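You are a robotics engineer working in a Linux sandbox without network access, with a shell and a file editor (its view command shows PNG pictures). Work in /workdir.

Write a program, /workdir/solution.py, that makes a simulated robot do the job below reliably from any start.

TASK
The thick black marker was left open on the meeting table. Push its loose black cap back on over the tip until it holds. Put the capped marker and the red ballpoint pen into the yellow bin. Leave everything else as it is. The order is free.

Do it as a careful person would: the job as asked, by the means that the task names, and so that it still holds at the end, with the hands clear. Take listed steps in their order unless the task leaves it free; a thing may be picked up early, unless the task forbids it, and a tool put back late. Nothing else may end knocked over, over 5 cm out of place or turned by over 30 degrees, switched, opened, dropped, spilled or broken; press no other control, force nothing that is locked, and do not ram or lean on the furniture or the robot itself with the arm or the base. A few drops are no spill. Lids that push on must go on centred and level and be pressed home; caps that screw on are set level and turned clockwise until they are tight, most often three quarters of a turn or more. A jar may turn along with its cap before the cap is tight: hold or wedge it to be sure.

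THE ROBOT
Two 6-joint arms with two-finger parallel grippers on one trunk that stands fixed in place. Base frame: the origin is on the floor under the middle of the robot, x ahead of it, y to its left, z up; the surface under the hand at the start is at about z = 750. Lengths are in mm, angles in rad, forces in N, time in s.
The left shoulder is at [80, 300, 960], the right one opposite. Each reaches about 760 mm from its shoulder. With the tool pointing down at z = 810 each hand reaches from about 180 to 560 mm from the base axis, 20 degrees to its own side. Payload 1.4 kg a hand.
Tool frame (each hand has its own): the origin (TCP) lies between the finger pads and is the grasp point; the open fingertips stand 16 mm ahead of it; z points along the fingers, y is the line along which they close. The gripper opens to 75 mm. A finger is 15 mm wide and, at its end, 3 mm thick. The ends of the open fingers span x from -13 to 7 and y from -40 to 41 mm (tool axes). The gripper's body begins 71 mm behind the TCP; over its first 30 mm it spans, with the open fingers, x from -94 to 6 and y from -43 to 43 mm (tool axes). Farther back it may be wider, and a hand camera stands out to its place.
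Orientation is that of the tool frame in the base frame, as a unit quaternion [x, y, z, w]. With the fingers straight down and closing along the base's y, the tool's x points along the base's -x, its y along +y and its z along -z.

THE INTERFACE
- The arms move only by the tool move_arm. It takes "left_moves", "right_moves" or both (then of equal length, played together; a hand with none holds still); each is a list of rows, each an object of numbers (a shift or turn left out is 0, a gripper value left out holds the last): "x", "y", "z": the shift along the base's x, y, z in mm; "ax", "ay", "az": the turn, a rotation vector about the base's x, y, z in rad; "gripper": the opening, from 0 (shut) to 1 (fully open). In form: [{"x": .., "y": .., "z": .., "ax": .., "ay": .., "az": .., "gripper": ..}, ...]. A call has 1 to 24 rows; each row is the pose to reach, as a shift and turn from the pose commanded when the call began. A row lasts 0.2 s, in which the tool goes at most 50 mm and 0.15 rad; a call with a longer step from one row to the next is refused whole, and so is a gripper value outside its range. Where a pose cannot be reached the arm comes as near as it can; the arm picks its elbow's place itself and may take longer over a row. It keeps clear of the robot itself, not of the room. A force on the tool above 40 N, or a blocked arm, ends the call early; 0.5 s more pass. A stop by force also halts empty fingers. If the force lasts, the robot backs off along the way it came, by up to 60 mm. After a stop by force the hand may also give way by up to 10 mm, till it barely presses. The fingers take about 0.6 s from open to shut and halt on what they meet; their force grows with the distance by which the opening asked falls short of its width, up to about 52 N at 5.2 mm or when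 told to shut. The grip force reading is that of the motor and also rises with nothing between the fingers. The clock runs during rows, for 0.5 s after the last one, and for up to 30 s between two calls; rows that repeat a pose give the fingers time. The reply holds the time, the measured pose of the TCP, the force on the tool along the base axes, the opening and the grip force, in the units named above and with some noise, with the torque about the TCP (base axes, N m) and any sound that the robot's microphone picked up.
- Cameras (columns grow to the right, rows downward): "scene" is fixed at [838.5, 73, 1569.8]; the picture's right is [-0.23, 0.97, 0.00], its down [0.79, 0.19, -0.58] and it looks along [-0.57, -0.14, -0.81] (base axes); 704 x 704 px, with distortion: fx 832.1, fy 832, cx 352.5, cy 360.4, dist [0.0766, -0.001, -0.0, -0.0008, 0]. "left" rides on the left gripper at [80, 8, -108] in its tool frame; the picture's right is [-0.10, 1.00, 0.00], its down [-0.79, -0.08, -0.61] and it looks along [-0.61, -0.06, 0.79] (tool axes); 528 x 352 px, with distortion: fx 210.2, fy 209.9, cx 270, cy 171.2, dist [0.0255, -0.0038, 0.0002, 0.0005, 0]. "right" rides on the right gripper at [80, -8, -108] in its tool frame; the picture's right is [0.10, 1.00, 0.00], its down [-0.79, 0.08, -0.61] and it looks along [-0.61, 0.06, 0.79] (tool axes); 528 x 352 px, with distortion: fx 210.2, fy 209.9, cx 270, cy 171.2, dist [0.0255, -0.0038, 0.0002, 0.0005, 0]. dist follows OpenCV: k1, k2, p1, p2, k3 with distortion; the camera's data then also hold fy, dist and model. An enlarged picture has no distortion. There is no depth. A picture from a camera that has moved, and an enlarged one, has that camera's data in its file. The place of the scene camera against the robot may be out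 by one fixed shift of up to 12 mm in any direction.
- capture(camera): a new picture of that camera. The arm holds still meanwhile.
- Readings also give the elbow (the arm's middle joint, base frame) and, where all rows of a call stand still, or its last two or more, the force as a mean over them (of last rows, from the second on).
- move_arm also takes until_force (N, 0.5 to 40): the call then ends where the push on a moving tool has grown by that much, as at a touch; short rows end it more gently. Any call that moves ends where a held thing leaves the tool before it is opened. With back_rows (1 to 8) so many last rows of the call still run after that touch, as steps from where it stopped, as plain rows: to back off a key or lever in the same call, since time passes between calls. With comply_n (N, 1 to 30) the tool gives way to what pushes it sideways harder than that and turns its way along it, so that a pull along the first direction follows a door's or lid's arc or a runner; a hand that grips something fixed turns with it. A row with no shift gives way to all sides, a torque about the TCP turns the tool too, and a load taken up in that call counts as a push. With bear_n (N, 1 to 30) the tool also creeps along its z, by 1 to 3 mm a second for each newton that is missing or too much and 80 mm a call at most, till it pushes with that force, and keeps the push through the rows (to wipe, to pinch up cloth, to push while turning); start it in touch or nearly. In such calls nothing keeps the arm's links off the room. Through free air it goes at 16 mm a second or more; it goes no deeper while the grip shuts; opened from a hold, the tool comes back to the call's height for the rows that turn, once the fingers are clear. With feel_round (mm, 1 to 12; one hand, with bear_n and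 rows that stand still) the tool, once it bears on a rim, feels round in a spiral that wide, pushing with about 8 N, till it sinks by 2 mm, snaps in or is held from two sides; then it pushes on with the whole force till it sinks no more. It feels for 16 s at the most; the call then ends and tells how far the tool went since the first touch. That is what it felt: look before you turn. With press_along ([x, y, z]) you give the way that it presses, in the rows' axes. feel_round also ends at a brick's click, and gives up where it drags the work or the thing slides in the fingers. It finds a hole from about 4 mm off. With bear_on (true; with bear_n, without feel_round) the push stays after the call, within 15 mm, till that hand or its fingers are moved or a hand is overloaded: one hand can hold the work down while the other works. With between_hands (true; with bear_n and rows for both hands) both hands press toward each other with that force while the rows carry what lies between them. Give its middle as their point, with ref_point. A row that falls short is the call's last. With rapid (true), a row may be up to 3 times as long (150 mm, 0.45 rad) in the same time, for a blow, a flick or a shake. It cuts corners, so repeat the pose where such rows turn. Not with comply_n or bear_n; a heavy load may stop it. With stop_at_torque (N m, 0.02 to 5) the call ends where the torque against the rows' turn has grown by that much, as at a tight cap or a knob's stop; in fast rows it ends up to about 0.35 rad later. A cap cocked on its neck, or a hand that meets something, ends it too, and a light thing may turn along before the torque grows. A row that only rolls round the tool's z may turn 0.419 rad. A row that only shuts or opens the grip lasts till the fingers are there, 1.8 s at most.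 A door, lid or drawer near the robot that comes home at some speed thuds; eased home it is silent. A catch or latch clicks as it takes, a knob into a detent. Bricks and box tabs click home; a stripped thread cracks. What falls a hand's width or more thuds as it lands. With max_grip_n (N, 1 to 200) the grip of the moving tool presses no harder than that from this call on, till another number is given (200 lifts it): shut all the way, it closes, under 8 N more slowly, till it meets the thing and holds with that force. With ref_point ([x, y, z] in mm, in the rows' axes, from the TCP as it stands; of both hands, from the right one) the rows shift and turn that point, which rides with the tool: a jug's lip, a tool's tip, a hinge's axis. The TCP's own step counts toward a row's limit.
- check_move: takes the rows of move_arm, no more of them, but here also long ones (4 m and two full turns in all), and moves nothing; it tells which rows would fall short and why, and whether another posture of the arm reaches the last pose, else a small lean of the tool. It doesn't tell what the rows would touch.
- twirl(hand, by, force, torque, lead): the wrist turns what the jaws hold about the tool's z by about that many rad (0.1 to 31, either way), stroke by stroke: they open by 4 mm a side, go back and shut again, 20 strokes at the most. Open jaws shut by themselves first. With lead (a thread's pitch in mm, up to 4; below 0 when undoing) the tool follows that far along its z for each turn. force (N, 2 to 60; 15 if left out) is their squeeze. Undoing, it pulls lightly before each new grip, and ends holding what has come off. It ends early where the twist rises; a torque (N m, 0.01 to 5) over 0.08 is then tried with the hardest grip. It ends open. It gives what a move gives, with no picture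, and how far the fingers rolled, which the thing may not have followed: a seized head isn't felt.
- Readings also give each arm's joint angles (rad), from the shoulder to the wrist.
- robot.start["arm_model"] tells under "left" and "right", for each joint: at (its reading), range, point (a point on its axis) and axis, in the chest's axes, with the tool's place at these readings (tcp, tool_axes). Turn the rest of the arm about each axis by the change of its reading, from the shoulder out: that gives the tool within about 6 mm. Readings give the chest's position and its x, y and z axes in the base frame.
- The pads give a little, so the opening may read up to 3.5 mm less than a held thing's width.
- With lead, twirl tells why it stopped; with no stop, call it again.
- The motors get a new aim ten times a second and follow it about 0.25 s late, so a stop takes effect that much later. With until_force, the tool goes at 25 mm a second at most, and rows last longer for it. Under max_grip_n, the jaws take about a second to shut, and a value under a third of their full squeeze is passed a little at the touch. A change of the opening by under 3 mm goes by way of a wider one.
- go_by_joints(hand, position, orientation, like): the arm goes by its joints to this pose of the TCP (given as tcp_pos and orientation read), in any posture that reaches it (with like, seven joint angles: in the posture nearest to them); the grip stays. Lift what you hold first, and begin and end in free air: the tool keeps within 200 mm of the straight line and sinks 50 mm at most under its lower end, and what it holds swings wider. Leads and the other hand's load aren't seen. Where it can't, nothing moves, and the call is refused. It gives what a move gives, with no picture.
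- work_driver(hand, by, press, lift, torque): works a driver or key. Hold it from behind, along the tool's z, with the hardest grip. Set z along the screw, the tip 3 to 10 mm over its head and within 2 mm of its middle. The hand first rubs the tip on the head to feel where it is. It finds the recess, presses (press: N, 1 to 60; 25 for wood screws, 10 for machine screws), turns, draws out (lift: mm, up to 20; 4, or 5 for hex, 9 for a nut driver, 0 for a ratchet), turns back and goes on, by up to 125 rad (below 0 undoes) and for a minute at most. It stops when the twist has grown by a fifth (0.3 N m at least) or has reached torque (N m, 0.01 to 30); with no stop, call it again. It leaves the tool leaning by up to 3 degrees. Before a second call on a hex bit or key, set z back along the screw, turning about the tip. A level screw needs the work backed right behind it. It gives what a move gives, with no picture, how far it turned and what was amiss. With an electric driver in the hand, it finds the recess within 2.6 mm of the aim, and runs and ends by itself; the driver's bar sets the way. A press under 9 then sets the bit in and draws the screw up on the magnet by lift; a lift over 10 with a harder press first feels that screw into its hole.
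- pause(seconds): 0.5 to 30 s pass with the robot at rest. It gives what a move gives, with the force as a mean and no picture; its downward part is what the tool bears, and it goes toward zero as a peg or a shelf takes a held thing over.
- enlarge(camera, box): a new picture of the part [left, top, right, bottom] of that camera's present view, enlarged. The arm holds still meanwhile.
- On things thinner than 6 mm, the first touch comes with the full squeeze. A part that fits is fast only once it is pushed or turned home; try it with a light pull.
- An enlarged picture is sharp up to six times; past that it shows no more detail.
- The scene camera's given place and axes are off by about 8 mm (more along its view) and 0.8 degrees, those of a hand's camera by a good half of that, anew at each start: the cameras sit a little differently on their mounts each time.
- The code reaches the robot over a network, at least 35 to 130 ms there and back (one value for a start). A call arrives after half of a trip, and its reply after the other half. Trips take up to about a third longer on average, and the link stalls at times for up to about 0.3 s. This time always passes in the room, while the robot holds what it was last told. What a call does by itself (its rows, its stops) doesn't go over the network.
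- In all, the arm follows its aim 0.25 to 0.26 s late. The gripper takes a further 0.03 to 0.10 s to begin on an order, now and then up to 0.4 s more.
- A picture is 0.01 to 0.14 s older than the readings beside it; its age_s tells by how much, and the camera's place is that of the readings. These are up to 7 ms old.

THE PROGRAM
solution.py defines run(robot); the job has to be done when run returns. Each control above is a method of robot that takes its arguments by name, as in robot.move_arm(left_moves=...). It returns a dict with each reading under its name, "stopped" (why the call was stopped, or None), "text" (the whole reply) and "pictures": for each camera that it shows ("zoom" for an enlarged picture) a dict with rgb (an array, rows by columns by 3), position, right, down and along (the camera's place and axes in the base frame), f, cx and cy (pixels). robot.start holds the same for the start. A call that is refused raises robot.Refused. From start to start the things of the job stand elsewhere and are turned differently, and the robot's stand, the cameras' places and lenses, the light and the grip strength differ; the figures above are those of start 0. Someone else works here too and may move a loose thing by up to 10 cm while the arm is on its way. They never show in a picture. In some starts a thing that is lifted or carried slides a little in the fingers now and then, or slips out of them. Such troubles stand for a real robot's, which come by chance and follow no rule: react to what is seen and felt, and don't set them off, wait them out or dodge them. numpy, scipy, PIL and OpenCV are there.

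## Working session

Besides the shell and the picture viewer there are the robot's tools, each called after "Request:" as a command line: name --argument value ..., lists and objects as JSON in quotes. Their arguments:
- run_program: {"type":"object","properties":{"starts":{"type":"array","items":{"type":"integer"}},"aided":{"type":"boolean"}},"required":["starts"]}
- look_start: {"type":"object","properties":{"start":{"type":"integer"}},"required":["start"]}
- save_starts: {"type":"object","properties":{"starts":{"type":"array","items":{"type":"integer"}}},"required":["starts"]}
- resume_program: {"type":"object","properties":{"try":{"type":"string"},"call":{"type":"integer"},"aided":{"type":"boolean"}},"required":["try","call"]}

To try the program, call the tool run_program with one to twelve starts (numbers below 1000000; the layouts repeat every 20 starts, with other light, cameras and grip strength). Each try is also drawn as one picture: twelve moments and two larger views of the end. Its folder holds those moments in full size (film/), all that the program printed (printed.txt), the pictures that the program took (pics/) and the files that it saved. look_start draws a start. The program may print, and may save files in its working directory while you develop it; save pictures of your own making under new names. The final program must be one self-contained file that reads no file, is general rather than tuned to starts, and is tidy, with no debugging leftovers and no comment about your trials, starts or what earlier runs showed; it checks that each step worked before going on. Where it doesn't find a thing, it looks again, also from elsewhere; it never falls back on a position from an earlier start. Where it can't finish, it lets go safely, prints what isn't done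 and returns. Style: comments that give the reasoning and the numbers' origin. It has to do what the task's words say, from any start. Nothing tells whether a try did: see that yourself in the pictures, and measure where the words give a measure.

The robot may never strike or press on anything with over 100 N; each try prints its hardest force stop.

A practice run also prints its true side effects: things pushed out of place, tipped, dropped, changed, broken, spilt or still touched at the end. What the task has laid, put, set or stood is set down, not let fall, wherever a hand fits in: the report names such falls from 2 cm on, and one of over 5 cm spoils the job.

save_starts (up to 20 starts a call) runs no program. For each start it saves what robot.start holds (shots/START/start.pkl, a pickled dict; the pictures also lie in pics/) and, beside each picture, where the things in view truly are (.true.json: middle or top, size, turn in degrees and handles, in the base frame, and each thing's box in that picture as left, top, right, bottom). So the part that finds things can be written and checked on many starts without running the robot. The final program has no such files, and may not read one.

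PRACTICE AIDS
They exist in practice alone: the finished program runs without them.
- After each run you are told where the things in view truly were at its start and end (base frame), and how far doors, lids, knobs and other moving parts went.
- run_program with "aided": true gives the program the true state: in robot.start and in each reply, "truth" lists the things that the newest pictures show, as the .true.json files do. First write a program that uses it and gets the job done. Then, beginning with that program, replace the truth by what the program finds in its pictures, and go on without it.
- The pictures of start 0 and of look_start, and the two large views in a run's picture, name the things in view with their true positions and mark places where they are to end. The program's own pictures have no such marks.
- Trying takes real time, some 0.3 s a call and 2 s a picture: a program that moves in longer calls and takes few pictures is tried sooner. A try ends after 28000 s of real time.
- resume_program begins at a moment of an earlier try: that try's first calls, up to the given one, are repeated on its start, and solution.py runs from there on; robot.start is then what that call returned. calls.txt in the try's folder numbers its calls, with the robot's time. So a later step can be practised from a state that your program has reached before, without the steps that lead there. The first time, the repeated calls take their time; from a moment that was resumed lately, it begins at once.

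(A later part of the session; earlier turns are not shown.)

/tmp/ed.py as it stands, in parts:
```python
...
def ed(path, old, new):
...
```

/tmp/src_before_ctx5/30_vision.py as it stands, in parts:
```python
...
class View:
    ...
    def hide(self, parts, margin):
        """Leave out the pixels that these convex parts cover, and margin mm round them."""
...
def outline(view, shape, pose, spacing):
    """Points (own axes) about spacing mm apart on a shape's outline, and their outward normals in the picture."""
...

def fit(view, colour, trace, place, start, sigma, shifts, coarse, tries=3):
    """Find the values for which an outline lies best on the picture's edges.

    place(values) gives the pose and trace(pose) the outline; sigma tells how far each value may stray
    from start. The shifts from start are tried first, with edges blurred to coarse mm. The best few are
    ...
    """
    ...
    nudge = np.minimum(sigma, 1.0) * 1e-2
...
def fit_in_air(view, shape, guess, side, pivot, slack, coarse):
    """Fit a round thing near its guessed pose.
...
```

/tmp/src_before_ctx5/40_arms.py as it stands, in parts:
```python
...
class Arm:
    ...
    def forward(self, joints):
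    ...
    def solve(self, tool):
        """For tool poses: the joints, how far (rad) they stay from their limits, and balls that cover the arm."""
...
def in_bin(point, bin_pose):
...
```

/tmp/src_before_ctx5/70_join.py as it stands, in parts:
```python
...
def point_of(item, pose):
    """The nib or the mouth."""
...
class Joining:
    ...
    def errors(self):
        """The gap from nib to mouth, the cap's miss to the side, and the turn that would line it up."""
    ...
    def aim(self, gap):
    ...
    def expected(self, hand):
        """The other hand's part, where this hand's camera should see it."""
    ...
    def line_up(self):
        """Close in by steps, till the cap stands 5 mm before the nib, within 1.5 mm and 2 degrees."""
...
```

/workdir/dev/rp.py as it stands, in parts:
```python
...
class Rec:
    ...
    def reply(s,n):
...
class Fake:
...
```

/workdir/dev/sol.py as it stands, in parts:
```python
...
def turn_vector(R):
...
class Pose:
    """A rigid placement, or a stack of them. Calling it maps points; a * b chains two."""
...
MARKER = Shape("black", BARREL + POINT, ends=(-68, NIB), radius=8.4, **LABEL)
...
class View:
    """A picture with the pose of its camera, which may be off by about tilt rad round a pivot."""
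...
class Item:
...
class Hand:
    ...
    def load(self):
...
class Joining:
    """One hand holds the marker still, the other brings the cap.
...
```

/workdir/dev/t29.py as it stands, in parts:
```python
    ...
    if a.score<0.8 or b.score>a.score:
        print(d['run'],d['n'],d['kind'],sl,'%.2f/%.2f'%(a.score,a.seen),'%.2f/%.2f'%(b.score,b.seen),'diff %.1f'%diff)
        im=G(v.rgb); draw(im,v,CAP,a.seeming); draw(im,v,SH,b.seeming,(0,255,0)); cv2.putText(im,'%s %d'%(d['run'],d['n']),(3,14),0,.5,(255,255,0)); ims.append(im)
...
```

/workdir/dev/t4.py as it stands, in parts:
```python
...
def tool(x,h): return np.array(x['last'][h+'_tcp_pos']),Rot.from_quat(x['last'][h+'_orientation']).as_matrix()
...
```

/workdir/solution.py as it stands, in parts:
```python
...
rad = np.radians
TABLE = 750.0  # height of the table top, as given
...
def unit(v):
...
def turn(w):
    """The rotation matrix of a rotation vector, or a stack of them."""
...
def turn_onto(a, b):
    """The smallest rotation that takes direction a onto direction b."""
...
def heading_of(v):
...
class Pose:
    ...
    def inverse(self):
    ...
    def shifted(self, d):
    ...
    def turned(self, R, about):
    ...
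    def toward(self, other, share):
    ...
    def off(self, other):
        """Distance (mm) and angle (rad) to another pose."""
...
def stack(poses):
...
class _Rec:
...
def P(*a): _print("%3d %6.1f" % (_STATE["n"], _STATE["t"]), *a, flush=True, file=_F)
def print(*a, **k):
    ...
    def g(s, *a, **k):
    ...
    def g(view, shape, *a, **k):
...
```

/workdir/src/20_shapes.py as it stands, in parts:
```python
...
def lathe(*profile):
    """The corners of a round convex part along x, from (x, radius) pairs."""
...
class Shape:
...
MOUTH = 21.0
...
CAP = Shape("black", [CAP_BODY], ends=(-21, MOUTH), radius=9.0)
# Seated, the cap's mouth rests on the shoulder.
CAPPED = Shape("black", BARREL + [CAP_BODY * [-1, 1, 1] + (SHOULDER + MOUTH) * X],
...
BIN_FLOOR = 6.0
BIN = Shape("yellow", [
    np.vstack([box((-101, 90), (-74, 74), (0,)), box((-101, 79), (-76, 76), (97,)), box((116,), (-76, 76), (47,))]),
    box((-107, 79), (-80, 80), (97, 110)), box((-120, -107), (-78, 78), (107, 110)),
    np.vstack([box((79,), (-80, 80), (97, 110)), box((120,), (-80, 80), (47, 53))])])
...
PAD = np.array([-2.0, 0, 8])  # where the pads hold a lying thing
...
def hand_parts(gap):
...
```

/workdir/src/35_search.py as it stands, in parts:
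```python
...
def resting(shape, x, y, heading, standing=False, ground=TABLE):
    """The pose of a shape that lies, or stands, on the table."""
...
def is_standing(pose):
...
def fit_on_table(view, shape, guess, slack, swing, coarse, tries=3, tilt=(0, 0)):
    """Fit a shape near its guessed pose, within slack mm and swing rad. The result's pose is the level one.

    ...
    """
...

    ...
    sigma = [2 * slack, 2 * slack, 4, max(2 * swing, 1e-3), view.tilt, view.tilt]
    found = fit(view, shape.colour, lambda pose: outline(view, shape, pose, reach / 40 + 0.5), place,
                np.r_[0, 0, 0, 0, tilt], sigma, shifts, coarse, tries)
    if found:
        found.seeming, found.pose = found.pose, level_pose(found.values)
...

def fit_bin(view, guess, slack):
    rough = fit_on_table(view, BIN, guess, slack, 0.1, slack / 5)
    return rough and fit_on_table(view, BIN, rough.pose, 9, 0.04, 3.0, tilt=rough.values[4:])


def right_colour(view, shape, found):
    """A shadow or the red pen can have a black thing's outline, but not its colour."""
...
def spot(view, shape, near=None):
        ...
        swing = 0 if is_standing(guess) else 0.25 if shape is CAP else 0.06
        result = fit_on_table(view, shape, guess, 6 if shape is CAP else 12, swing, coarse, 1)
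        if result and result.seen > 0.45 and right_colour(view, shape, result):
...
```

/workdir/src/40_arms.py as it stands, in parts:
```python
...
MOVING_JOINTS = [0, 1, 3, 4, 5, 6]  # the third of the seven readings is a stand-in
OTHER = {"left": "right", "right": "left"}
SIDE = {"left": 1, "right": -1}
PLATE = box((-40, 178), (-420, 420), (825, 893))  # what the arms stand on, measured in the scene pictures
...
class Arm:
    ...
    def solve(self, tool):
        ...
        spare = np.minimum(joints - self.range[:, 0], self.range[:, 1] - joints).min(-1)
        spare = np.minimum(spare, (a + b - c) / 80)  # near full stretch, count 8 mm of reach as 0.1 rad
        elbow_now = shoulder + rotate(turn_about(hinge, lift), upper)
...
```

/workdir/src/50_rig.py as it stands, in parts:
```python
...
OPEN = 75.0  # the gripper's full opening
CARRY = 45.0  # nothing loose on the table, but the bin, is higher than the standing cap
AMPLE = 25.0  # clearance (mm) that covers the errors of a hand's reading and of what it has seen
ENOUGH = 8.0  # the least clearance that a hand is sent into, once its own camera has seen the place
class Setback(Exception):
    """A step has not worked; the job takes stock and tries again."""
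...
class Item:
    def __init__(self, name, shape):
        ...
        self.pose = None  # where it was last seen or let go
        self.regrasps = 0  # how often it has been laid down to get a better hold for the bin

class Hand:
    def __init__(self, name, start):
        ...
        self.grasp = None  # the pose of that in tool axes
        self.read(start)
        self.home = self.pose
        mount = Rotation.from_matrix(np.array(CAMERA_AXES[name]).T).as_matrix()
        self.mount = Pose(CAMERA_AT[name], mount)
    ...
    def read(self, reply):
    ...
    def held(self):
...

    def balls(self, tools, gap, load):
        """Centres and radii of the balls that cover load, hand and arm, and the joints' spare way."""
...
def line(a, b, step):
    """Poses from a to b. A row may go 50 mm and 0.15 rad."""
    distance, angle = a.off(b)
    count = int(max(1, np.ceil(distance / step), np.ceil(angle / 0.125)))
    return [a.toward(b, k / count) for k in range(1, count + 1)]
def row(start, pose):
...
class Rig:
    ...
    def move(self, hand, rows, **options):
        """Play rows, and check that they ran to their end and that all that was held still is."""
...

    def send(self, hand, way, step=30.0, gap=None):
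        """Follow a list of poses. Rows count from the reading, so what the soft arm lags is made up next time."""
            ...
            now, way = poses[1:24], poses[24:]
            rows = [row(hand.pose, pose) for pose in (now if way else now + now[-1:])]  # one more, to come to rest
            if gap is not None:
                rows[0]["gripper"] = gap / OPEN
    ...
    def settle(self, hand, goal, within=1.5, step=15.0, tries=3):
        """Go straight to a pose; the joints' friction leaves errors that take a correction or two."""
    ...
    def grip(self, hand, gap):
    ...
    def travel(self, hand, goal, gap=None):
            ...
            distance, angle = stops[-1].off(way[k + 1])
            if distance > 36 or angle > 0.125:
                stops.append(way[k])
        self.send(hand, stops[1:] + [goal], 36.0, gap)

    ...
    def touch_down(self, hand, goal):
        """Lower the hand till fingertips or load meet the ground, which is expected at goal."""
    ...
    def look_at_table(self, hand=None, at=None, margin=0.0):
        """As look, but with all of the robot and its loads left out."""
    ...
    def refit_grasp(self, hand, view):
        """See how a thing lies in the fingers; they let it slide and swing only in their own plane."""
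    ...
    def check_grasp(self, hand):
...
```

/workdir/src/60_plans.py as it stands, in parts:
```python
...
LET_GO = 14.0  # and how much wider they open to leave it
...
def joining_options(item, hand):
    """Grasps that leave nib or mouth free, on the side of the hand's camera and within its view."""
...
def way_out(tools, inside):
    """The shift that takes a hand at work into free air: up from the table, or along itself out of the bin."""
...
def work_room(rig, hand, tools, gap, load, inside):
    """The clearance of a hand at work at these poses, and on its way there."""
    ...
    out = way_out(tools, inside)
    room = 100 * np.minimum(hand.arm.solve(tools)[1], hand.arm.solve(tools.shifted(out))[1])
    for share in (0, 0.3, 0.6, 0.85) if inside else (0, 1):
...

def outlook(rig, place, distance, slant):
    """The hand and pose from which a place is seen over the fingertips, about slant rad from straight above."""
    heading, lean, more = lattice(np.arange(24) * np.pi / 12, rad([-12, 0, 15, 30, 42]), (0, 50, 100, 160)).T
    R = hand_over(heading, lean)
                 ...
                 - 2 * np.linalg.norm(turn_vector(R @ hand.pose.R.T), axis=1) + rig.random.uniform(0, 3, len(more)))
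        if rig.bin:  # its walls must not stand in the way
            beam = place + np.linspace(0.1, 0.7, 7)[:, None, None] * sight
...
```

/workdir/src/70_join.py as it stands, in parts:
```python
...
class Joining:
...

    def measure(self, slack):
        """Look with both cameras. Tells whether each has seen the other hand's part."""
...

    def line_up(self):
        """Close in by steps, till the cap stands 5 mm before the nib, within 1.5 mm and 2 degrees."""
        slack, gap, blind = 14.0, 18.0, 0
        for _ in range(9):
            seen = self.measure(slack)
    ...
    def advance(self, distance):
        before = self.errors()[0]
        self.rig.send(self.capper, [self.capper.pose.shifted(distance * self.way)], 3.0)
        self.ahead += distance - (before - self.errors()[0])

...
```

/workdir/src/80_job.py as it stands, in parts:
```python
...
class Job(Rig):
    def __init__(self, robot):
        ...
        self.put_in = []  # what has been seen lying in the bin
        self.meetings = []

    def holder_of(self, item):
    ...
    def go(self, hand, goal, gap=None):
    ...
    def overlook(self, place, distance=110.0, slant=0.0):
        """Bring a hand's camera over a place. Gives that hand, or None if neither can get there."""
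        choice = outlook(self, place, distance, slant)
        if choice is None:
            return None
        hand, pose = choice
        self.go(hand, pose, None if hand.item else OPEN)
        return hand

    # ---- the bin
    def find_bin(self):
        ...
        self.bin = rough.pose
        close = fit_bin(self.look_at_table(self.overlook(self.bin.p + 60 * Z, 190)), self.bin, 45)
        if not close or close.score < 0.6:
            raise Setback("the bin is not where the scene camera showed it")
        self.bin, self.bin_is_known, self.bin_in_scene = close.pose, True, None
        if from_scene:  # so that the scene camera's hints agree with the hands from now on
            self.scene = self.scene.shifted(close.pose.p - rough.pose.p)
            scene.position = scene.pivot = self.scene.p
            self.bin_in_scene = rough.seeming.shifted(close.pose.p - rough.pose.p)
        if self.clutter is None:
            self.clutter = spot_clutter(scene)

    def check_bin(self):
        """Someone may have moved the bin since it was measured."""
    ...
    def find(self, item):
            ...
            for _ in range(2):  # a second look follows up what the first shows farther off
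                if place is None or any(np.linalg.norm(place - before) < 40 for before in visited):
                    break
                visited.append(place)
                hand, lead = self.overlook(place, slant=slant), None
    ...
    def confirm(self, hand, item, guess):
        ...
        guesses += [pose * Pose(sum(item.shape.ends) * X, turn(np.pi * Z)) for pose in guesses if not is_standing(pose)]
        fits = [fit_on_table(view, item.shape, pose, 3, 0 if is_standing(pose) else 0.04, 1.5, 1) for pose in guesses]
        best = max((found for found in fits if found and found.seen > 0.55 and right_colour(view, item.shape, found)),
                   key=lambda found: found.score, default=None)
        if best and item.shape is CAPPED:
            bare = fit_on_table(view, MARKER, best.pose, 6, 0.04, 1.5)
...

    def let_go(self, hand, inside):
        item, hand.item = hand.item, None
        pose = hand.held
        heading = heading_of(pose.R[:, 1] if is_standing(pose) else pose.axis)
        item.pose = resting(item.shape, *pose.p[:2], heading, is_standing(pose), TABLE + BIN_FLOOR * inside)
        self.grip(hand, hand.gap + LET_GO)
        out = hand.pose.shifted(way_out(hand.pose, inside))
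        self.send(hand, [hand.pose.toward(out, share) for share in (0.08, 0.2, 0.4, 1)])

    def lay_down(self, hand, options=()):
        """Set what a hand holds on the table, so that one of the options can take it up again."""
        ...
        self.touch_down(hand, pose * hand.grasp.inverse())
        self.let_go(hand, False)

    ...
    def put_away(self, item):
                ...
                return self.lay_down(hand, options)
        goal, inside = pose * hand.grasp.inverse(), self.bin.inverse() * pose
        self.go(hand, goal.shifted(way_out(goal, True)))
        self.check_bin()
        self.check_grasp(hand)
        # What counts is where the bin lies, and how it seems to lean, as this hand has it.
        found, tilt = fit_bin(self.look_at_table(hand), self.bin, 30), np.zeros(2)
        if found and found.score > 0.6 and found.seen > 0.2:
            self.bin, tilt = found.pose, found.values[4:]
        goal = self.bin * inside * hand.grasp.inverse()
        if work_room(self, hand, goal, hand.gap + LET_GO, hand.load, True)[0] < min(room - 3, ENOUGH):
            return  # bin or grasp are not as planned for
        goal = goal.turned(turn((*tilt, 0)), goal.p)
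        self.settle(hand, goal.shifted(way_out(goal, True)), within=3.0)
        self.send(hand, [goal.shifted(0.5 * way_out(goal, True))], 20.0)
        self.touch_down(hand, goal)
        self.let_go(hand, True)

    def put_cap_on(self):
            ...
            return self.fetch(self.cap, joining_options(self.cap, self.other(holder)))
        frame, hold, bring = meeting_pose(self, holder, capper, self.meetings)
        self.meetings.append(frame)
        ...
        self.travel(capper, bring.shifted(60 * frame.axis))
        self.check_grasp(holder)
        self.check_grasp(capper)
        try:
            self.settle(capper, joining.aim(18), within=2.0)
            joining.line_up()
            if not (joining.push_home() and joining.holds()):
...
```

View /workdir/pics/a.png

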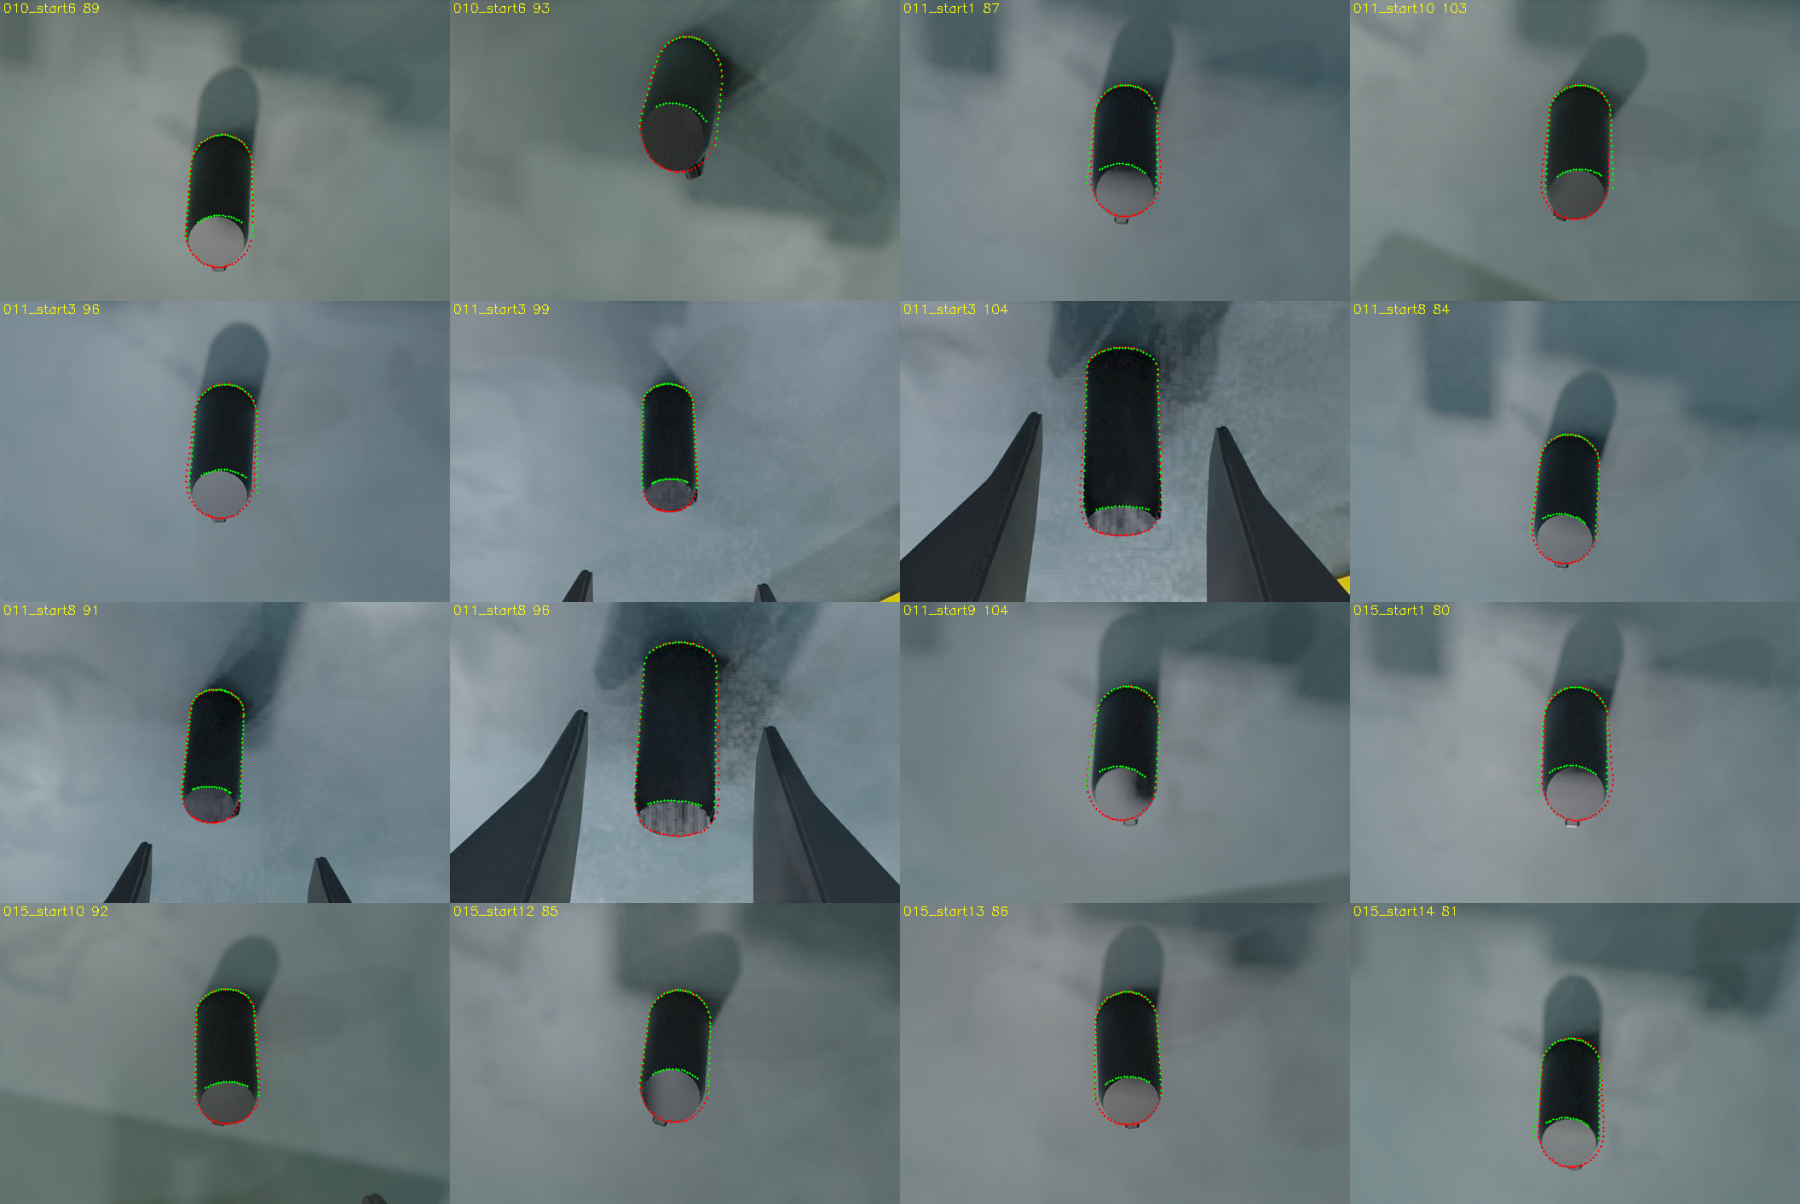

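```bash
cd /workdir/dev && cat > collect2.py <<'EOF'
"""python collect2.py RUNPREFIX.. -> /tmp/join/RUN.pkl : state and pictures at each measure"""
import sys,io,contextlib,glob,os,pickle,numpy as np
import rp
os.makedirs('/tmp/join',exist_ok=True)
def collect(run):
    rec=rp.Rec(run); g={'__name__':'sol','_REPLAY':True}
    exec(compile(open(rec.dir+'/solution.py').read(),'sol','exec'),g); out=[]; J=g['Joining']; m=J.measure
    T=lambda P:(P.p.copy(),P.R.copy()); ids={}
    def measure(s,slack):
        d=dict(run=run,n=g['_STATE']['n'],slack=slack,meeting=len(s.rig.meetings),offset=T(s.offset),
               hands=[dict(name=h.name,pose=T(h.pose),grasp=T(h.grasp),gap=h.gap,mount=T(h.mount)) for h in(s.holder,s.capper)])
        r=m(s,slack); d.update(seen=r,after=T(s.offset)); out.append(d); return r
    J.measure=measure
    last=max(int(l.split()[0]) for l in open(rec.dir+('/log.txt' if os.path.exists(rec.dir+'/log.txt') else '/printed.txt')) if 'measure' in l)
    with contextlib.redirect_stdout(io.StringIO()): g['run'](rp.Fake(rec,last+1))
    pickle.dump(out,open(f'/tmp/join/{run}.pkl','wb')); print(run,len(out))
if __name__=='__main__':
    from multiprocessing import Pool
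    runs=[os.path.basename(d) for a in sys.argv[1:] for d in sorted(glob.glob(f'/workdir/runs/{a}*'))]
    Pool(2).map(collect,runs,1)
EOF
cat > /tmp/e4.py <<'EOF'
import sys; sys.path.insert(0,'/tmp')
from ed import ed
ed('20_shapes.py','''# Seated, the cap's''','''# Standing, it often mirrors the lamp in its flat top, and then the dark part ends at that disc.
SHINY_CAP = Shape("black", [lathe((-19.5, 8.5), (-16, 9), (MOUTH, 9))], blank=[lathe((-21.5, 9.3), (-19, 9.3))],
                  rings=((-20.3, -1),), ends=CAP.ends, radius=9.0)
# Seated, the cap's''')
ed('35_search.py','''    found = fit(view, shape.colour, lambda pose: outline(view, shape, pose, reach / 40 + 0.5), place,
                np.r_[0, 0, 0, 0, tilt], sigma, shifts, coarse, tries)
''','''    found = best_fit(fit(view, shape.colour, lambda pose: outline(view, look, pose, reach / 40 + 0.5), place,
                         np.r_[0, 0, 0, 0, tilt], sigma, shifts, coarse, tries)
                     for look in ((CAP, SHINY_CAP) if is_standing(guess) else (shape,)))
''')
ed('30_vision.py','''def fit(view, colour, trace''','''def best_fit(fits):
    return max(filter(None, fits), key=lambda found: found.score, default=None)


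def fit(view, colour, trace''')
ed('35_search.py','''guess, 6 if shape is CAP else 12, swing, coarse, 1)''','''guess, 12 if swing < 0.2 else 6, swing, coarse, 1)''')
ed('80_job.py','''        fits = [fit_on_table(view, item.shape, pose, 3, 0 if is_standing(pose) else 0.04, 1.5, 1) for pose in guesses]
        best = max((found for found in fits if found and found.seen > 0.55 and right_colour(view, item.shape, found)),
                   key=lambda found: found.score, default=None)
''','''        fits = [fit_on_table(view, item.shape, pose, *((18, 0) if is_standing(pose) else (3, 0.04)), 1.5, 1)
                for pose in guesses]
        best = best_fit(found for found in fits if found and found.seen > 0.55 and right_colour(view, item.shape, found))
''')
# find: second look from elsewhere
ed('80_job.py','''                if place is None or any(np.linalg.norm(place - before) < 40 for before in visited):
                    break
''','''                if place is None or sum(np.linalg.norm(place - before) < 40 for before in visited) > 1:
                    break
''')
ed('80_job.py','''        hand, pose = choice
        self.go(hand, pose, None if hand.item else OPEN)
''','''        hand, pose = choice
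        self.outlooks.append((pose * hand.mount).p)
        self.go(hand, pose, None if hand.item else OPEN)
''')
ed('80_job.py','''choice = outlook(self, place, distance, slant)''','''choice = outlook(self, place, distance, slant, self.outlooks[-4:])''')
ed('80_job.py','''        self.meetings = []
''','''        self.outlooks, self.meetings = [], []  # where cameras have looked from and hands have met
''')
ed('60_plans.py','''def outlook(rig, place, distance, slant):
    """The hand and pose from which a place is seen over the fingertips, about slant rad from straight above."""
''','''def outlook(rig, place, distance, slant, shunned):
    """The hand and pose from which a place is seen over the fingertips, about slant rad from straight above.

    Glare and shadows change with the camera's place, so it keeps away from where it has just been.
    """
''')
ed('60_plans.py','''        if rig.bin:  # its walls''','''        for before in shunned:
            merit -= 10 * (np.linalg.norm(place + sight - before, axis=1) < 90)
        if rig.bin:  # its walls''')
# backlash
ed('40_arms.py','''OTHER = {"left": "right", "right": "left"}
''','''# Friction makes each joint trail its order. This is how far (rad) it stays behind after turning back,
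# fitted to some thousand moves; at the shoulder it amounts to 11 mm.
BACKLASH = np.array([0.006, 0.022, 0.016, 0.014, 0.010, 0.010])
''')
ed('50_rig.py','''        self.read(start)
        self.home = self.pose
''','''        self.trail = np.zeros(6)  # how far each joint's order is ahead of it
        self.tilt = np.eye(3)  # the turn from the hand's true bearing to its reading, as last seen
        self.read(start)
        self.home = self.pose
''')
ed('50_rig.py','''    def balls(self, tools, gap, load):''','''    def lead(self, poses):
        """The orders that make the arm follow these poses: a joint that turns back is led by its backlash."""
        joints = self.arm.solve(stack([self.pose] + poses))[0]
        before, orders = self.trail, []
        for pose, was, now in zip(poses, joints, joints[1:]):
            self.trail = np.clip(self.trail + now - was, -BACKLASH / 2, BACKLASH / 2)
            orders.append(pose * self.arm.forward(now).inverse() * self.arm.forward(now + self.trail - before))
        return orders

    def spare(self, tools):
        """How far (rad) the joints stay from their limits, with the hand truly at these poses."""
        return self.arm.solve(tools.turned(self.tilt, tools.p))[1]

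    def balls(self, tools, gap, load):''')
ed('50_rig.py','''    """Poses from a to b. A row may go 50 mm and 0.15 rad."""
    distance, angle = a.off(b)
    count = int(max(1, np.ceil(distance / step), np.ceil(angle / 0.125)))''','''    """Poses from a to b. A row may go 50 mm and 0.15 rad, of which the backlash may take a third."""
    distance, angle = a.off(b)
    count = int(max(1, np.ceil(distance / min(step, STRIDE)), np.ceil(angle / SWING)))''')
ed('50_rig.py','''CARRY = 45.0 ''','''STRIDE, SWING = 30.0, 0.1  # the longest shift and turn in a row
CARRY = 45.0 ''')
ed('50_rig.py','''    def send(self, hand, way, step=30.0, gap=None):''','''    def send(self, hand, way, step=STRIDE, gap=None):''')
ed('50_rig.py','''            rows = [row(hand.pose, pose) for pose in (now if way else now + now[-1:])]  # one more, to come to rest
''','''            rows = [row(hand.pose, pose) for pose in hand.lead(now if way else now + now[-1:])]  # a row to come to rest
''')
ed('50_rig.py','''            if distance > 36 or angle > 0.125:''','''            if distance > STRIDE or angle > SWING:''')
ed('50_rig.py','''self.send(hand, stops[1:] + [goal], 36.0, gap)''','''self.send(hand, stops[1:] + [goal], gap=gap)''')
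ed('40_arms.py','''(a + b - c) / 80)  # near full stretch, count 8 mm of reach as 0.1 rad''','''(a + b - c) / 100)  # near full stretch, count 10 mm of reach as 0.1 rad''')
ed('60_plans.py','''np.minimum(hand.arm.solve(tools)[1], hand.arm.solve(tools.shifted(out))[1])''','''np.minimum(hand.spare(tools), hand.spare(tools.shifted(out)))''')
# bin: tilt kept by the hand
ed('80_job.py','''        close = fit_bin(self.look_at_table(self.overlook(self.bin.p + 60 * Z, 190)), self.bin, 45)
        if not close or close.score < 0.6:
            raise Setback("the bin is not where the scene camera showed it")
        self.bin, self.bin_is_known, self.bin_in_scene = close.pose, True, None
        if from_scene:  # so that the scene camera's hints agree with the hands from now on
            self.scene = self.scene.shifted(close.pose.p - rough.pose.p)
            scene.position = scene.pivot = self.scene.p
            self.bin_in_scene = rough.seeming.shifted(close.pose.p - rough.pose.p)
''','''        hand = self.overlook(self.bin.p + 60 * Z, 190)
        if not (hand and self.measure_bin(hand, 45)):
            raise Setback("the bin is not where it seemed to be")
        self.bin_is_known, self.bin_in_scene = True, None
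        if from_scene:  # so that the scene camera's hints agree with the hands from now on
            self.scene = self.scene.shifted(self.bin.p - rough.pose.p)
            scene.position = scene.pivot = self.scene.p
            self.bin_in_scene = rough.seeming.shifted(self.bin.p - rough.pose.p)
''')
ed('80_job.py','''    def check_bin(self):''','''    def measure_bin(self, hand, slack):
        """Where the bin lies as this hand has it. The bin stands level, so a lean that shows is the hand's."""
        view = self.look_at_table(hand)
        rough = fit_on_table(view, BIN, self.bin, slack, 0.1, slack / 5)
        found = rough and fit_on_table(view, BIN, rough.pose, 9, 0.04, 3.0, tilt=rough.values[4:])
        if not found or found.score < 0.6 or found.seen < 0.2:
            return False
        self.bin, hand.tilt = found.pose, turn((*found.values[4:], 0))
        return True

    def check_bin(self):''')
ed('35_search.py','''def fit_bin(view, guess, slack):
    rough = fit_on_table(view, BIN, guess, slack, 0.1, slack / 5)
    return rough and fit_on_table(view, BIN, rough.pose, 9, 0.04, 3.0, tilt=rough.values[4:])


''','')
old=open('/workdir/src/80_job.py').read()
a=old.index("        goal, inside = pose * hand.grasp.inverse(), self.bin.inverse() * pose"); b=old.index("        self.settle(hand, goal.shifted(way_out(goal, True)), within=3.0)")
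ed('80_job.py',old[a:b],'''        goal, inside = pose * hand.grasp.inverse(), self.bin.inverse() * pose
        self.go(hand, goal.turned(hand.tilt, goal.p).shifted(way_out(goal, True)))
        self.check_bin()
        self.check_grasp(hand)
        if not self.measure_bin(hand, 30):
            self.bin_is_known = False
            raise Setback("the bin is no longer where it was")
        goal = self.bin * inside * hand.grasp.inverse()
        if work_room(self, hand, goal, hand.gap + LET_GO, hand.load, True)[0] < min(room - 2, ENOUGH):
            return  # bin, hand or grasp are not as planned for
        out, goal = way_out(goal, True), goal.turned(hand.tilt, goal.p)
''')
ed('80_job.py','''        self.settle(hand, goal.shifted(way_out(goal, True)), within=3.0)
        self.send(hand, [goal.shifted(0.5 * way_out(goal, True))], 20.0)
        self.touch_down(hand, goal)
        self.let_go(hand, True)
''','''        self.settle(hand, goal.shifted(out), within=4.0)
        self.send(hand, [goal.shifted(0.5 * out)], 20.0)
        self.touch_down(hand, goal)
        self.let_go(hand, out)
''')
ed('80_job.py','''    def let_go(self, hand, inside):
        item, hand.item = hand.item, None
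        pose = hand.held
        heading = heading_of(pose.R[:, 1] if is_standing(pose) else pose.axis)
        item.pose = resting(item.shape, *pose.p[:2], heading, is_standing(pose), TABLE + BIN_FLOOR * inside)
        self.grip(hand, hand.gap + LET_GO)
        out = hand.pose.shifted(way_out(hand.pose, inside))
        self.send(hand, [hand.pose.toward(out, share) for share in (0.08, 0.2, 0.4, 1)])
''','''    def let_go(self, hand, out):
        """Open a little and leave by the shift out, slowly at first."""
        item, hand.item = hand.item, None
        pose = hand.held
        heading = heading_of(pose.R[:, 1] if is_standing(pose) else pose.axis)
        ground = TABLE + BIN_FLOOR * in_bin(pose.p, self.bin)
        item.pose = resting(item.shape, *pose.p[:2], heading, is_standing(pose), ground)
        self.grip(hand, hand.gap + LET_GO)
        self.send(hand, [hand.pose.shifted(share * out) for share in (0.08, 0.2, 0.4, 1)], 22.0)
''')
ed('80_job.py','''        self.let_go(hand, False)''','''        self.let_go(hand, way_out(goal, False))''')
# joining
old=open('/workdir/src/70_join.py').read()
a=old.index("    def measure(self, slack):"); b=old.index("    def line_up(self):")
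ed('70_join.py',old[a:b],'''    def look(self, hand, slack):
        other = self.rig.other(hand).item
        front = self.expected(hand)(np.outer(other.shape.ends[1] - np.array([0, 50]), X))
        view = self.rig.look(hand, np.vstack([hand.pose(PAD), front]), 12 + slack)
        if self.errors()[0] > 0:
            self.rig.refit_grasp(hand, view)
        view.hide([hand.held(part) for part in hand.item.shape.parts + hand.item.shape.blank], 0.5)
        return view

    def locate(self, hand, view, slack):
        """Find the other hand's part, within slack mm.

        Gives the normal of the plane through camera and own part, and the shift and lean for the cap
        that would make things lie as seen.
        """
        other, guess = self.rig.other(hand), self.expected(hand)
        shape, point = other.item.shape, point_of(other.item, guess)
        fingers = [other.grasp.inverse()(part) for part in hand_parts(other.gap)[:4]]
        shape = Shape(shape.colour, shape.parts, shape.blank + fingers, shape.rings, shape.ends, shape.radius)
        normal, lean = unit(np.cross(hand.held.axis, hand.held.p - view.position)), min(slack, 12) / 90
        found = fit_in_air(view, shape, guess, normal, point, (slack, slack, slack, lean, lean), 1.0 + slack / 10)
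        if found is None or found.score < 0.55 or found.seen < 0.15:
            return None
        shift = (point_of(other.item, found.pose) - point) * (1 if hand is self.holder else -1)
        return normal, shift, found.pose.axis - guess.axis

    def correct(self, shift, lean):
        cap = self.cap
        cap = cap.turned(turn_onto(cap.axis, unit(cap.axis + lean)), cap(MOUTH * X)).shifted(shift)
        self.offset = self.capper.held.inverse() * cap

    def sight(self):
        """A first look from afar, by the capper's camera alone: the readings may be 40 mm out."""
        found = self.locate(self.capper, self.look(self.capper, 40), 40)
        if found is None:
            raise Setback("the marker is not to be seen from the cap")
        self.correct(found[1], np.zeros(3))

    def measure(self, slack):
        """Look with both cameras. Tells whether each has seen the other hand's part."""
        views = {hand: self.look(hand, slack) for hand in (self.holder, self.capper)}
        normals = []
        # The long marker is the easier to find, and that tells the holder's camera how far off the cap is.
        for hand in (self.capper, self.holder):
            found = self.locate(hand, views[hand], slack)
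            if found is None:
                return False
            # Each camera is exact across its plane; the holder's also sees the gap from the side.
            normal, shift, lean = found
            normals.append(normal)
            known = np.array(normals + [self.way])
            wanted = np.zeros((len(known), 2))
            wanted[-2] = normal @ shift, normal @ lean
            if hand is self.holder and self.errors()[0] > 0:
                wanted[-1, 0] = self.way @ shift
            self.correct(*np.linalg.lstsq(known, wanted, rcond=0.1)[0].T)
        return True

''')
ed('70_join.py','''        slack, gap, blind = 14.0, 18.0, 0
''','''        self.sight()
        self.rig.settle(self.capper, self.aim(18), within=3.0)
        slack, gap, blind = 14.0, 18.0, 0
''')
ed('70_join.py','''        before = self.errors()[0]
        self.rig.send(self.capper, [self.capper.pose.shifted(distance * self.way)], 3.0)
''','''        before, tool = self.errors()[0], self.capper.pose
        poses = line(tool, tool.shifted(distance * self.way), 3.0)
        self.rig.move(self.capper, [row(tool, pose) for pose in poses + poses[-1:]])
''')
ed('80_job.py','''        self.check_grasp(holder)
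        self.check_grasp(capper)
        try:
            self.settle(capper, joining.aim(18), within=2.0)
''','''        self.check_grasp(holder)
        try:
''')
ed('80_job.py','''        frame, hold, bring = meeting_pose''','''        if len(self.meetings) >= 3 * (1 + self.cap.regrasps):  # perhaps the cap sits badly in the fingers
            self.cap.regrasps += 1
            return self.lay_down(capper, joining_options(self.cap, capper))
        frame, hold, bring = meeting_pose''')
ed('50_rig.py','''# how often it has been laid down to get a better hold for the bin''','''# how often it has been laid down to get a better hold''')
EOF
python3 /tmp/e4.py && bash build.sh && python3 -c "import sol" && (time python3 collect2.py 015 011_start10 011_start4 011_start7 011_start3) 2>&1 | tail -20
```

```text
015_start1 3
015_start12 4
015_start14 5
015_start16 5
015_start18 9
015_start19 11
011_start10 6
011_start3 3
015_start10 8
015_start13 7
015_start15 4
015_start17 29
015_start3 7
011_start4 5
011_start7 6

real	3m53.059s
user	6m35.858s
sys	0m41.864s
```

```bash
cd /workdir/dev && cat > t30.py <<'EOF'
from dv import *
import rp,sol,time,sys
class H(Hand):
    def __init__(s,d,shape):
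        s.name=d['name']; s.pose=Pose(*d['pose']); s.grasp=Pose(*d['grasp']); s.gap=d['gap']; s.mount=Pose(*d['mount']); s.item=Item('x',shape)
class G2(Rig):
    def __init__(s,d,rec):
        s.hands=[H(d['hands'][0],MARKER),H(d['hands'][1],CAP)]; s.pics={h.name:list(rec.reply(d['n']+1+k)['pictures'].values())[0] for k,h in enumerate(s.hands)}
    def look(s,hand,at,margin):
        v=View(s.pics[hand.name],hand.pose*hand.mount,hand.pose.p,0.04); v.hide([hand.pose(p) for p in hand_parts(hand.gap)],1.0); return v
scores=[]; f0=sol.fit_in_air
def f1(view,shape,*a):
    r=f0(view,shape,*a)
    if len(shape.blank)>2: scores.append('%.2f/%.2f'%(r.score,r.seen))
    return r
sol.fit_in_air=f1
fmt=lambda T:'%s %s'%(T.p.round(1),np.degrees(turn_vector(T.R))[1:].round(1))
for f in sorted(glob.glob('/tmp/join/*.pkl'))[int(sys.argv[1])::2]:
    ds=pickle.load(open(f,'rb')); rec=rp.Rec(ds[0]['run'])
    for m in sorted({d['meeting'] for d in ds}):
        these=[d for d in ds if d['meeting']==m]; d=these[0]; g=G2(d,rec); J=Joining(g,*g.hands); scores.clear(); t=time.time()
        try: J.sight()
        except Setback as e: print('  ',e)
        t=time.time()-t; a=fmt(J.offset); r=J.measure(14.0); b=fmt(J.offset); J.measure(5.0)
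        print(d['run'],m,'%.1fs'%t,a[:a.index(']')+1],'->',r,b,'->',fmt(J.offset),'| final',fmt(Pose(*these[-1]['after'])) if these[-1]['seen'] else '-',*scores,flush=True)
EOF
(OMP_NUM_THREADS=1 python3 t30.py 0 > /tmp/a0 &  OMP_NUM_THREADS=1 python3 t30.py 1 > /tmp/a1; wait); sort /tmp/a0 /tmp/a1 | tr -s ' '
```

```text
 the marker is not to be seen from the cap
011_start10 1 1.6s [-51.9 12.1 70.8] -> False [-51.9 11.3 70.7] [-0.3 2.1] -> [-51.9 8.7 70.3] [-0.3 2.2] | final [-6.5 11.8 21.9] [9.9 4. ] 0.83/1.00 0.82/1.00 0.00/0.00 0.82/1.00 0.00/0.00
011_start3 1 0.3s [4.9 5.5 9.2] -> True [ 3.9 7.2 11.1] [ 0.1 -4.2] -> [ 5. 8.2 10.8] [ 0.1 -4.3] | final [ 8.1 7.7 10.6] [ 0.2 -4.4] 0.99/0.39 0.98/0.40 0.88/0.68 0.99/0.39 0.88/0.67
011_start4 1 1.8s [-42.6 -14.7 22.4] -> False [-42.6 -14.9 22.2] [-0.4 0.5] -> [-42.6 -15.1 22.1] [-0.3 0.3] | final [-17.1 -0.8 2.7] [2.2 5.9] 0.76/0.77 0.68/1.00 0.00/0.00 0.79/0.67 0.00/0.00
011_start7 1 1.7s [-27.5 14.1 20.1] -> False [-27.5 14.6 20.4] [ 0.6 -1.4] -> [-27.5 15.8 20.9] [ 0.9 -2.1] | final [-6.4 17.7 -2.3] [2.6 0.4] 0.87/0.58 0.86/0.59 0.36/0.41 0.87/0.54 0.21/0.62
015_start1 1 1.4s [-38.2 -19.1 20.4] -> False [-38.2 -18.7 20.7] [ 1.7 -2. ] -> [-38.2 -16.7 22.4] [ 2. -2.4] | final [-10.5 -2.2 1.5] [3.5 1.4] 0.78/0.76 0.69/1.00 0.00/0.00 0.76/0.74 0.00/0.00
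015_start10 1 1.5s [-0. 16.7 20.5] -> True [-5.7 12.9 20.7] [-5.8 1.8] -> [-6.9 15.6 21.4] [-5.7 0.6] | final [-8.9 11.3 23.5] [8.2 3.3] 0.65/1.00 0.96/0.61 0.82/1.00 0.63/1.00 0.83/1.00
015_start12 1 1.1s [-34.7 7.5 22.6] -> True [-14. 11.4 4.9] [ 6.6 -0.8] -> [-12.8 9.8 4.8] [6.4 0.4] | final [-12.7 7.6 4.4] [6.1 1.1] 0.79/0.76 0.78/0.76 0.89/0.88 0.99/0.51 0.89/0.88
015_start13 1 1.4s [-4.1 15.7 28.3] -> True [-4.4 15.3 30.8] [4.7 0.7] -> [-3.6 16.3 31.2] [4.9 0.4] | final - 0.96/0.60 0.95/0.60 0.76/1.00 0.96/0.60 0.75/1.00
015_start14 1 1.7s [-28.9 -9.1 23.6] -> True [-10.4 -1.2 7.5] [2.2 0.7] -> [-10.1 -1.5 7.3] [2. 1.3] | final [-8.5 -0.5 8.5] [1.9 1. ] 0.80/1.00 0.77/1.00 0.98/0.77 0.94/0.60 0.98/0.77
015_start15 1 1.3s [-40.3 13.4 23.8] -> False [-40.3 13.4 23.8] [0. 0.2] -> [-40.3 13.3 23.8] [-0. -0.2] | final [-10.4 6.5 -4.9] [4.2 1.6] 0.81/0.71 0.81/0.70 0.40/0.60 0.79/0.59 0.00/0.00
015_start16 1 1.5s [-38.1 9.8 20.9] -> True [-23.5 12.1 36.4] [-2. -0.6] -> [-23.5 12.1 36.4] [-2. -0.6] | final [-12.5 3. -2.8] [5.4 0.8] 0.89/0.63 0.87/0.62 0.58/0.49 0.30/0.63
015_start17 1 1.7s [-16.7 28.6 18.2] -> True [-7.8 31.4 9.8] [-3.6 2.7] -> [-7.3 26.9 8.6] [-2.1 2.1] | final - 0.69/1.00 0.67/1.00 0.71/0.98 0.97/0.52 0.71/0.97
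015_start17 2 1.7s [-38. 24.5 28. ] -> False [-38. 24.7 28.1] [-0.2 0.4] -> [-38. 24.2 27.9] [ 0.3 -0.5] | final - 0.75/0.75 0.73/0.75 0.40/0.51 0.81/0.58 0.29/0.66
015_start17 3 1.8s [-9.9 32.8 -5.9] -> True [-14.9 29. -0.2] [3.6 3.3] -> [-12.6 28.6 0.4] [3.3 2.7] | final - 1.00/0.42 1.00/0.43 0.71/1.00 1.00/0.43 0.71/1.00
015_start17 4 1.2s [-29. 34.6 22.5] -> False [-29. 34. 22.1] [-1.4 2.4] -> [-28.9 31.7 20.8] [-2. 3.7] | final - 0.89/0.58 0.87/0.58 0.39/0.84 0.89/0.58 0.35/0.82
015_start17 5 1.1s [0. 0. 0.] -> True [-7.1 18.3 4.9] [2. 1.9] -> [-4.2 20.7 6. ] [ 4. -0.9] | final [-1.8 31.9 4.8] [-15.9 -8.1] 0.44/1.00 0.59/0.58 0.71/1.00 0.63/0.48 0.67/1.00
015_start17 6 1.1s [-22.1 37.8 17.2] -> False [-22.1 37.8 17.2] [-0.8 1.4] -> [-22.1 36.8 16.7] [-0.2 0.3] | final - 0.89/0.59 0.86/0.59 0.43/1.00 0.77/0.60 0.42/1.00
015_start17 7 1.0s [-27. 33. 22.] -> False [-27. 32.8 21.9] [-0.8 1.4] -> [-27. 31.9 21.4] [-0.6 1.1] | final [-2.6 36.9 -3.7] [-4. -0.8] 0.88/0.58 0.85/0.58 0.54/1.00 0.85/0.59 0.23/1.00
015_start18 1 1.3s [-31.4 19.6 26. ] -> True [-11.8 26. 10.6] [2.9 2.2] -> [-7.7 21.9 8.5] [3. 1.8] | final - 0.76/0.79 0.73/0.80 0.55/1.00 0.95/0.50 0.90/1.00
015_start19 1 1.0s [ 0.2 29.4 -4.4] -> True [-8.3 26.8 1.8] [6.3 5. ] -> [-6.4 25.9 2. ] [6.3 4.3] | final - 0.95/0.51 0.86/0.56 0.84/1.00 0.99/0.49 0.84/1.00
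015_start19 2 1.0s [-28.3 27.4 21.2] -> True [-9.9 30. 3.7] [5.7 2.7] -> [-8.8 23.7 2.9] [5.6 3. ] | final - 0.76/0.76 0.73/0.76 0.89/1.00 1.00/0.48 0.88/1.00
015_start3 1 1.3s [-21.1 -30. -6.8] -> True [-11.6 -16.9 5.1] [4.1 4.7] -> [ -6.6 -19.4 6.9] [2.7 6.3] | final [ -3.4 -17.4 1.9] [0.1 7.1] 0.82/1.00 0.96/0.61 0.76/1.00 0.96/0.61 0.75/1.00
```

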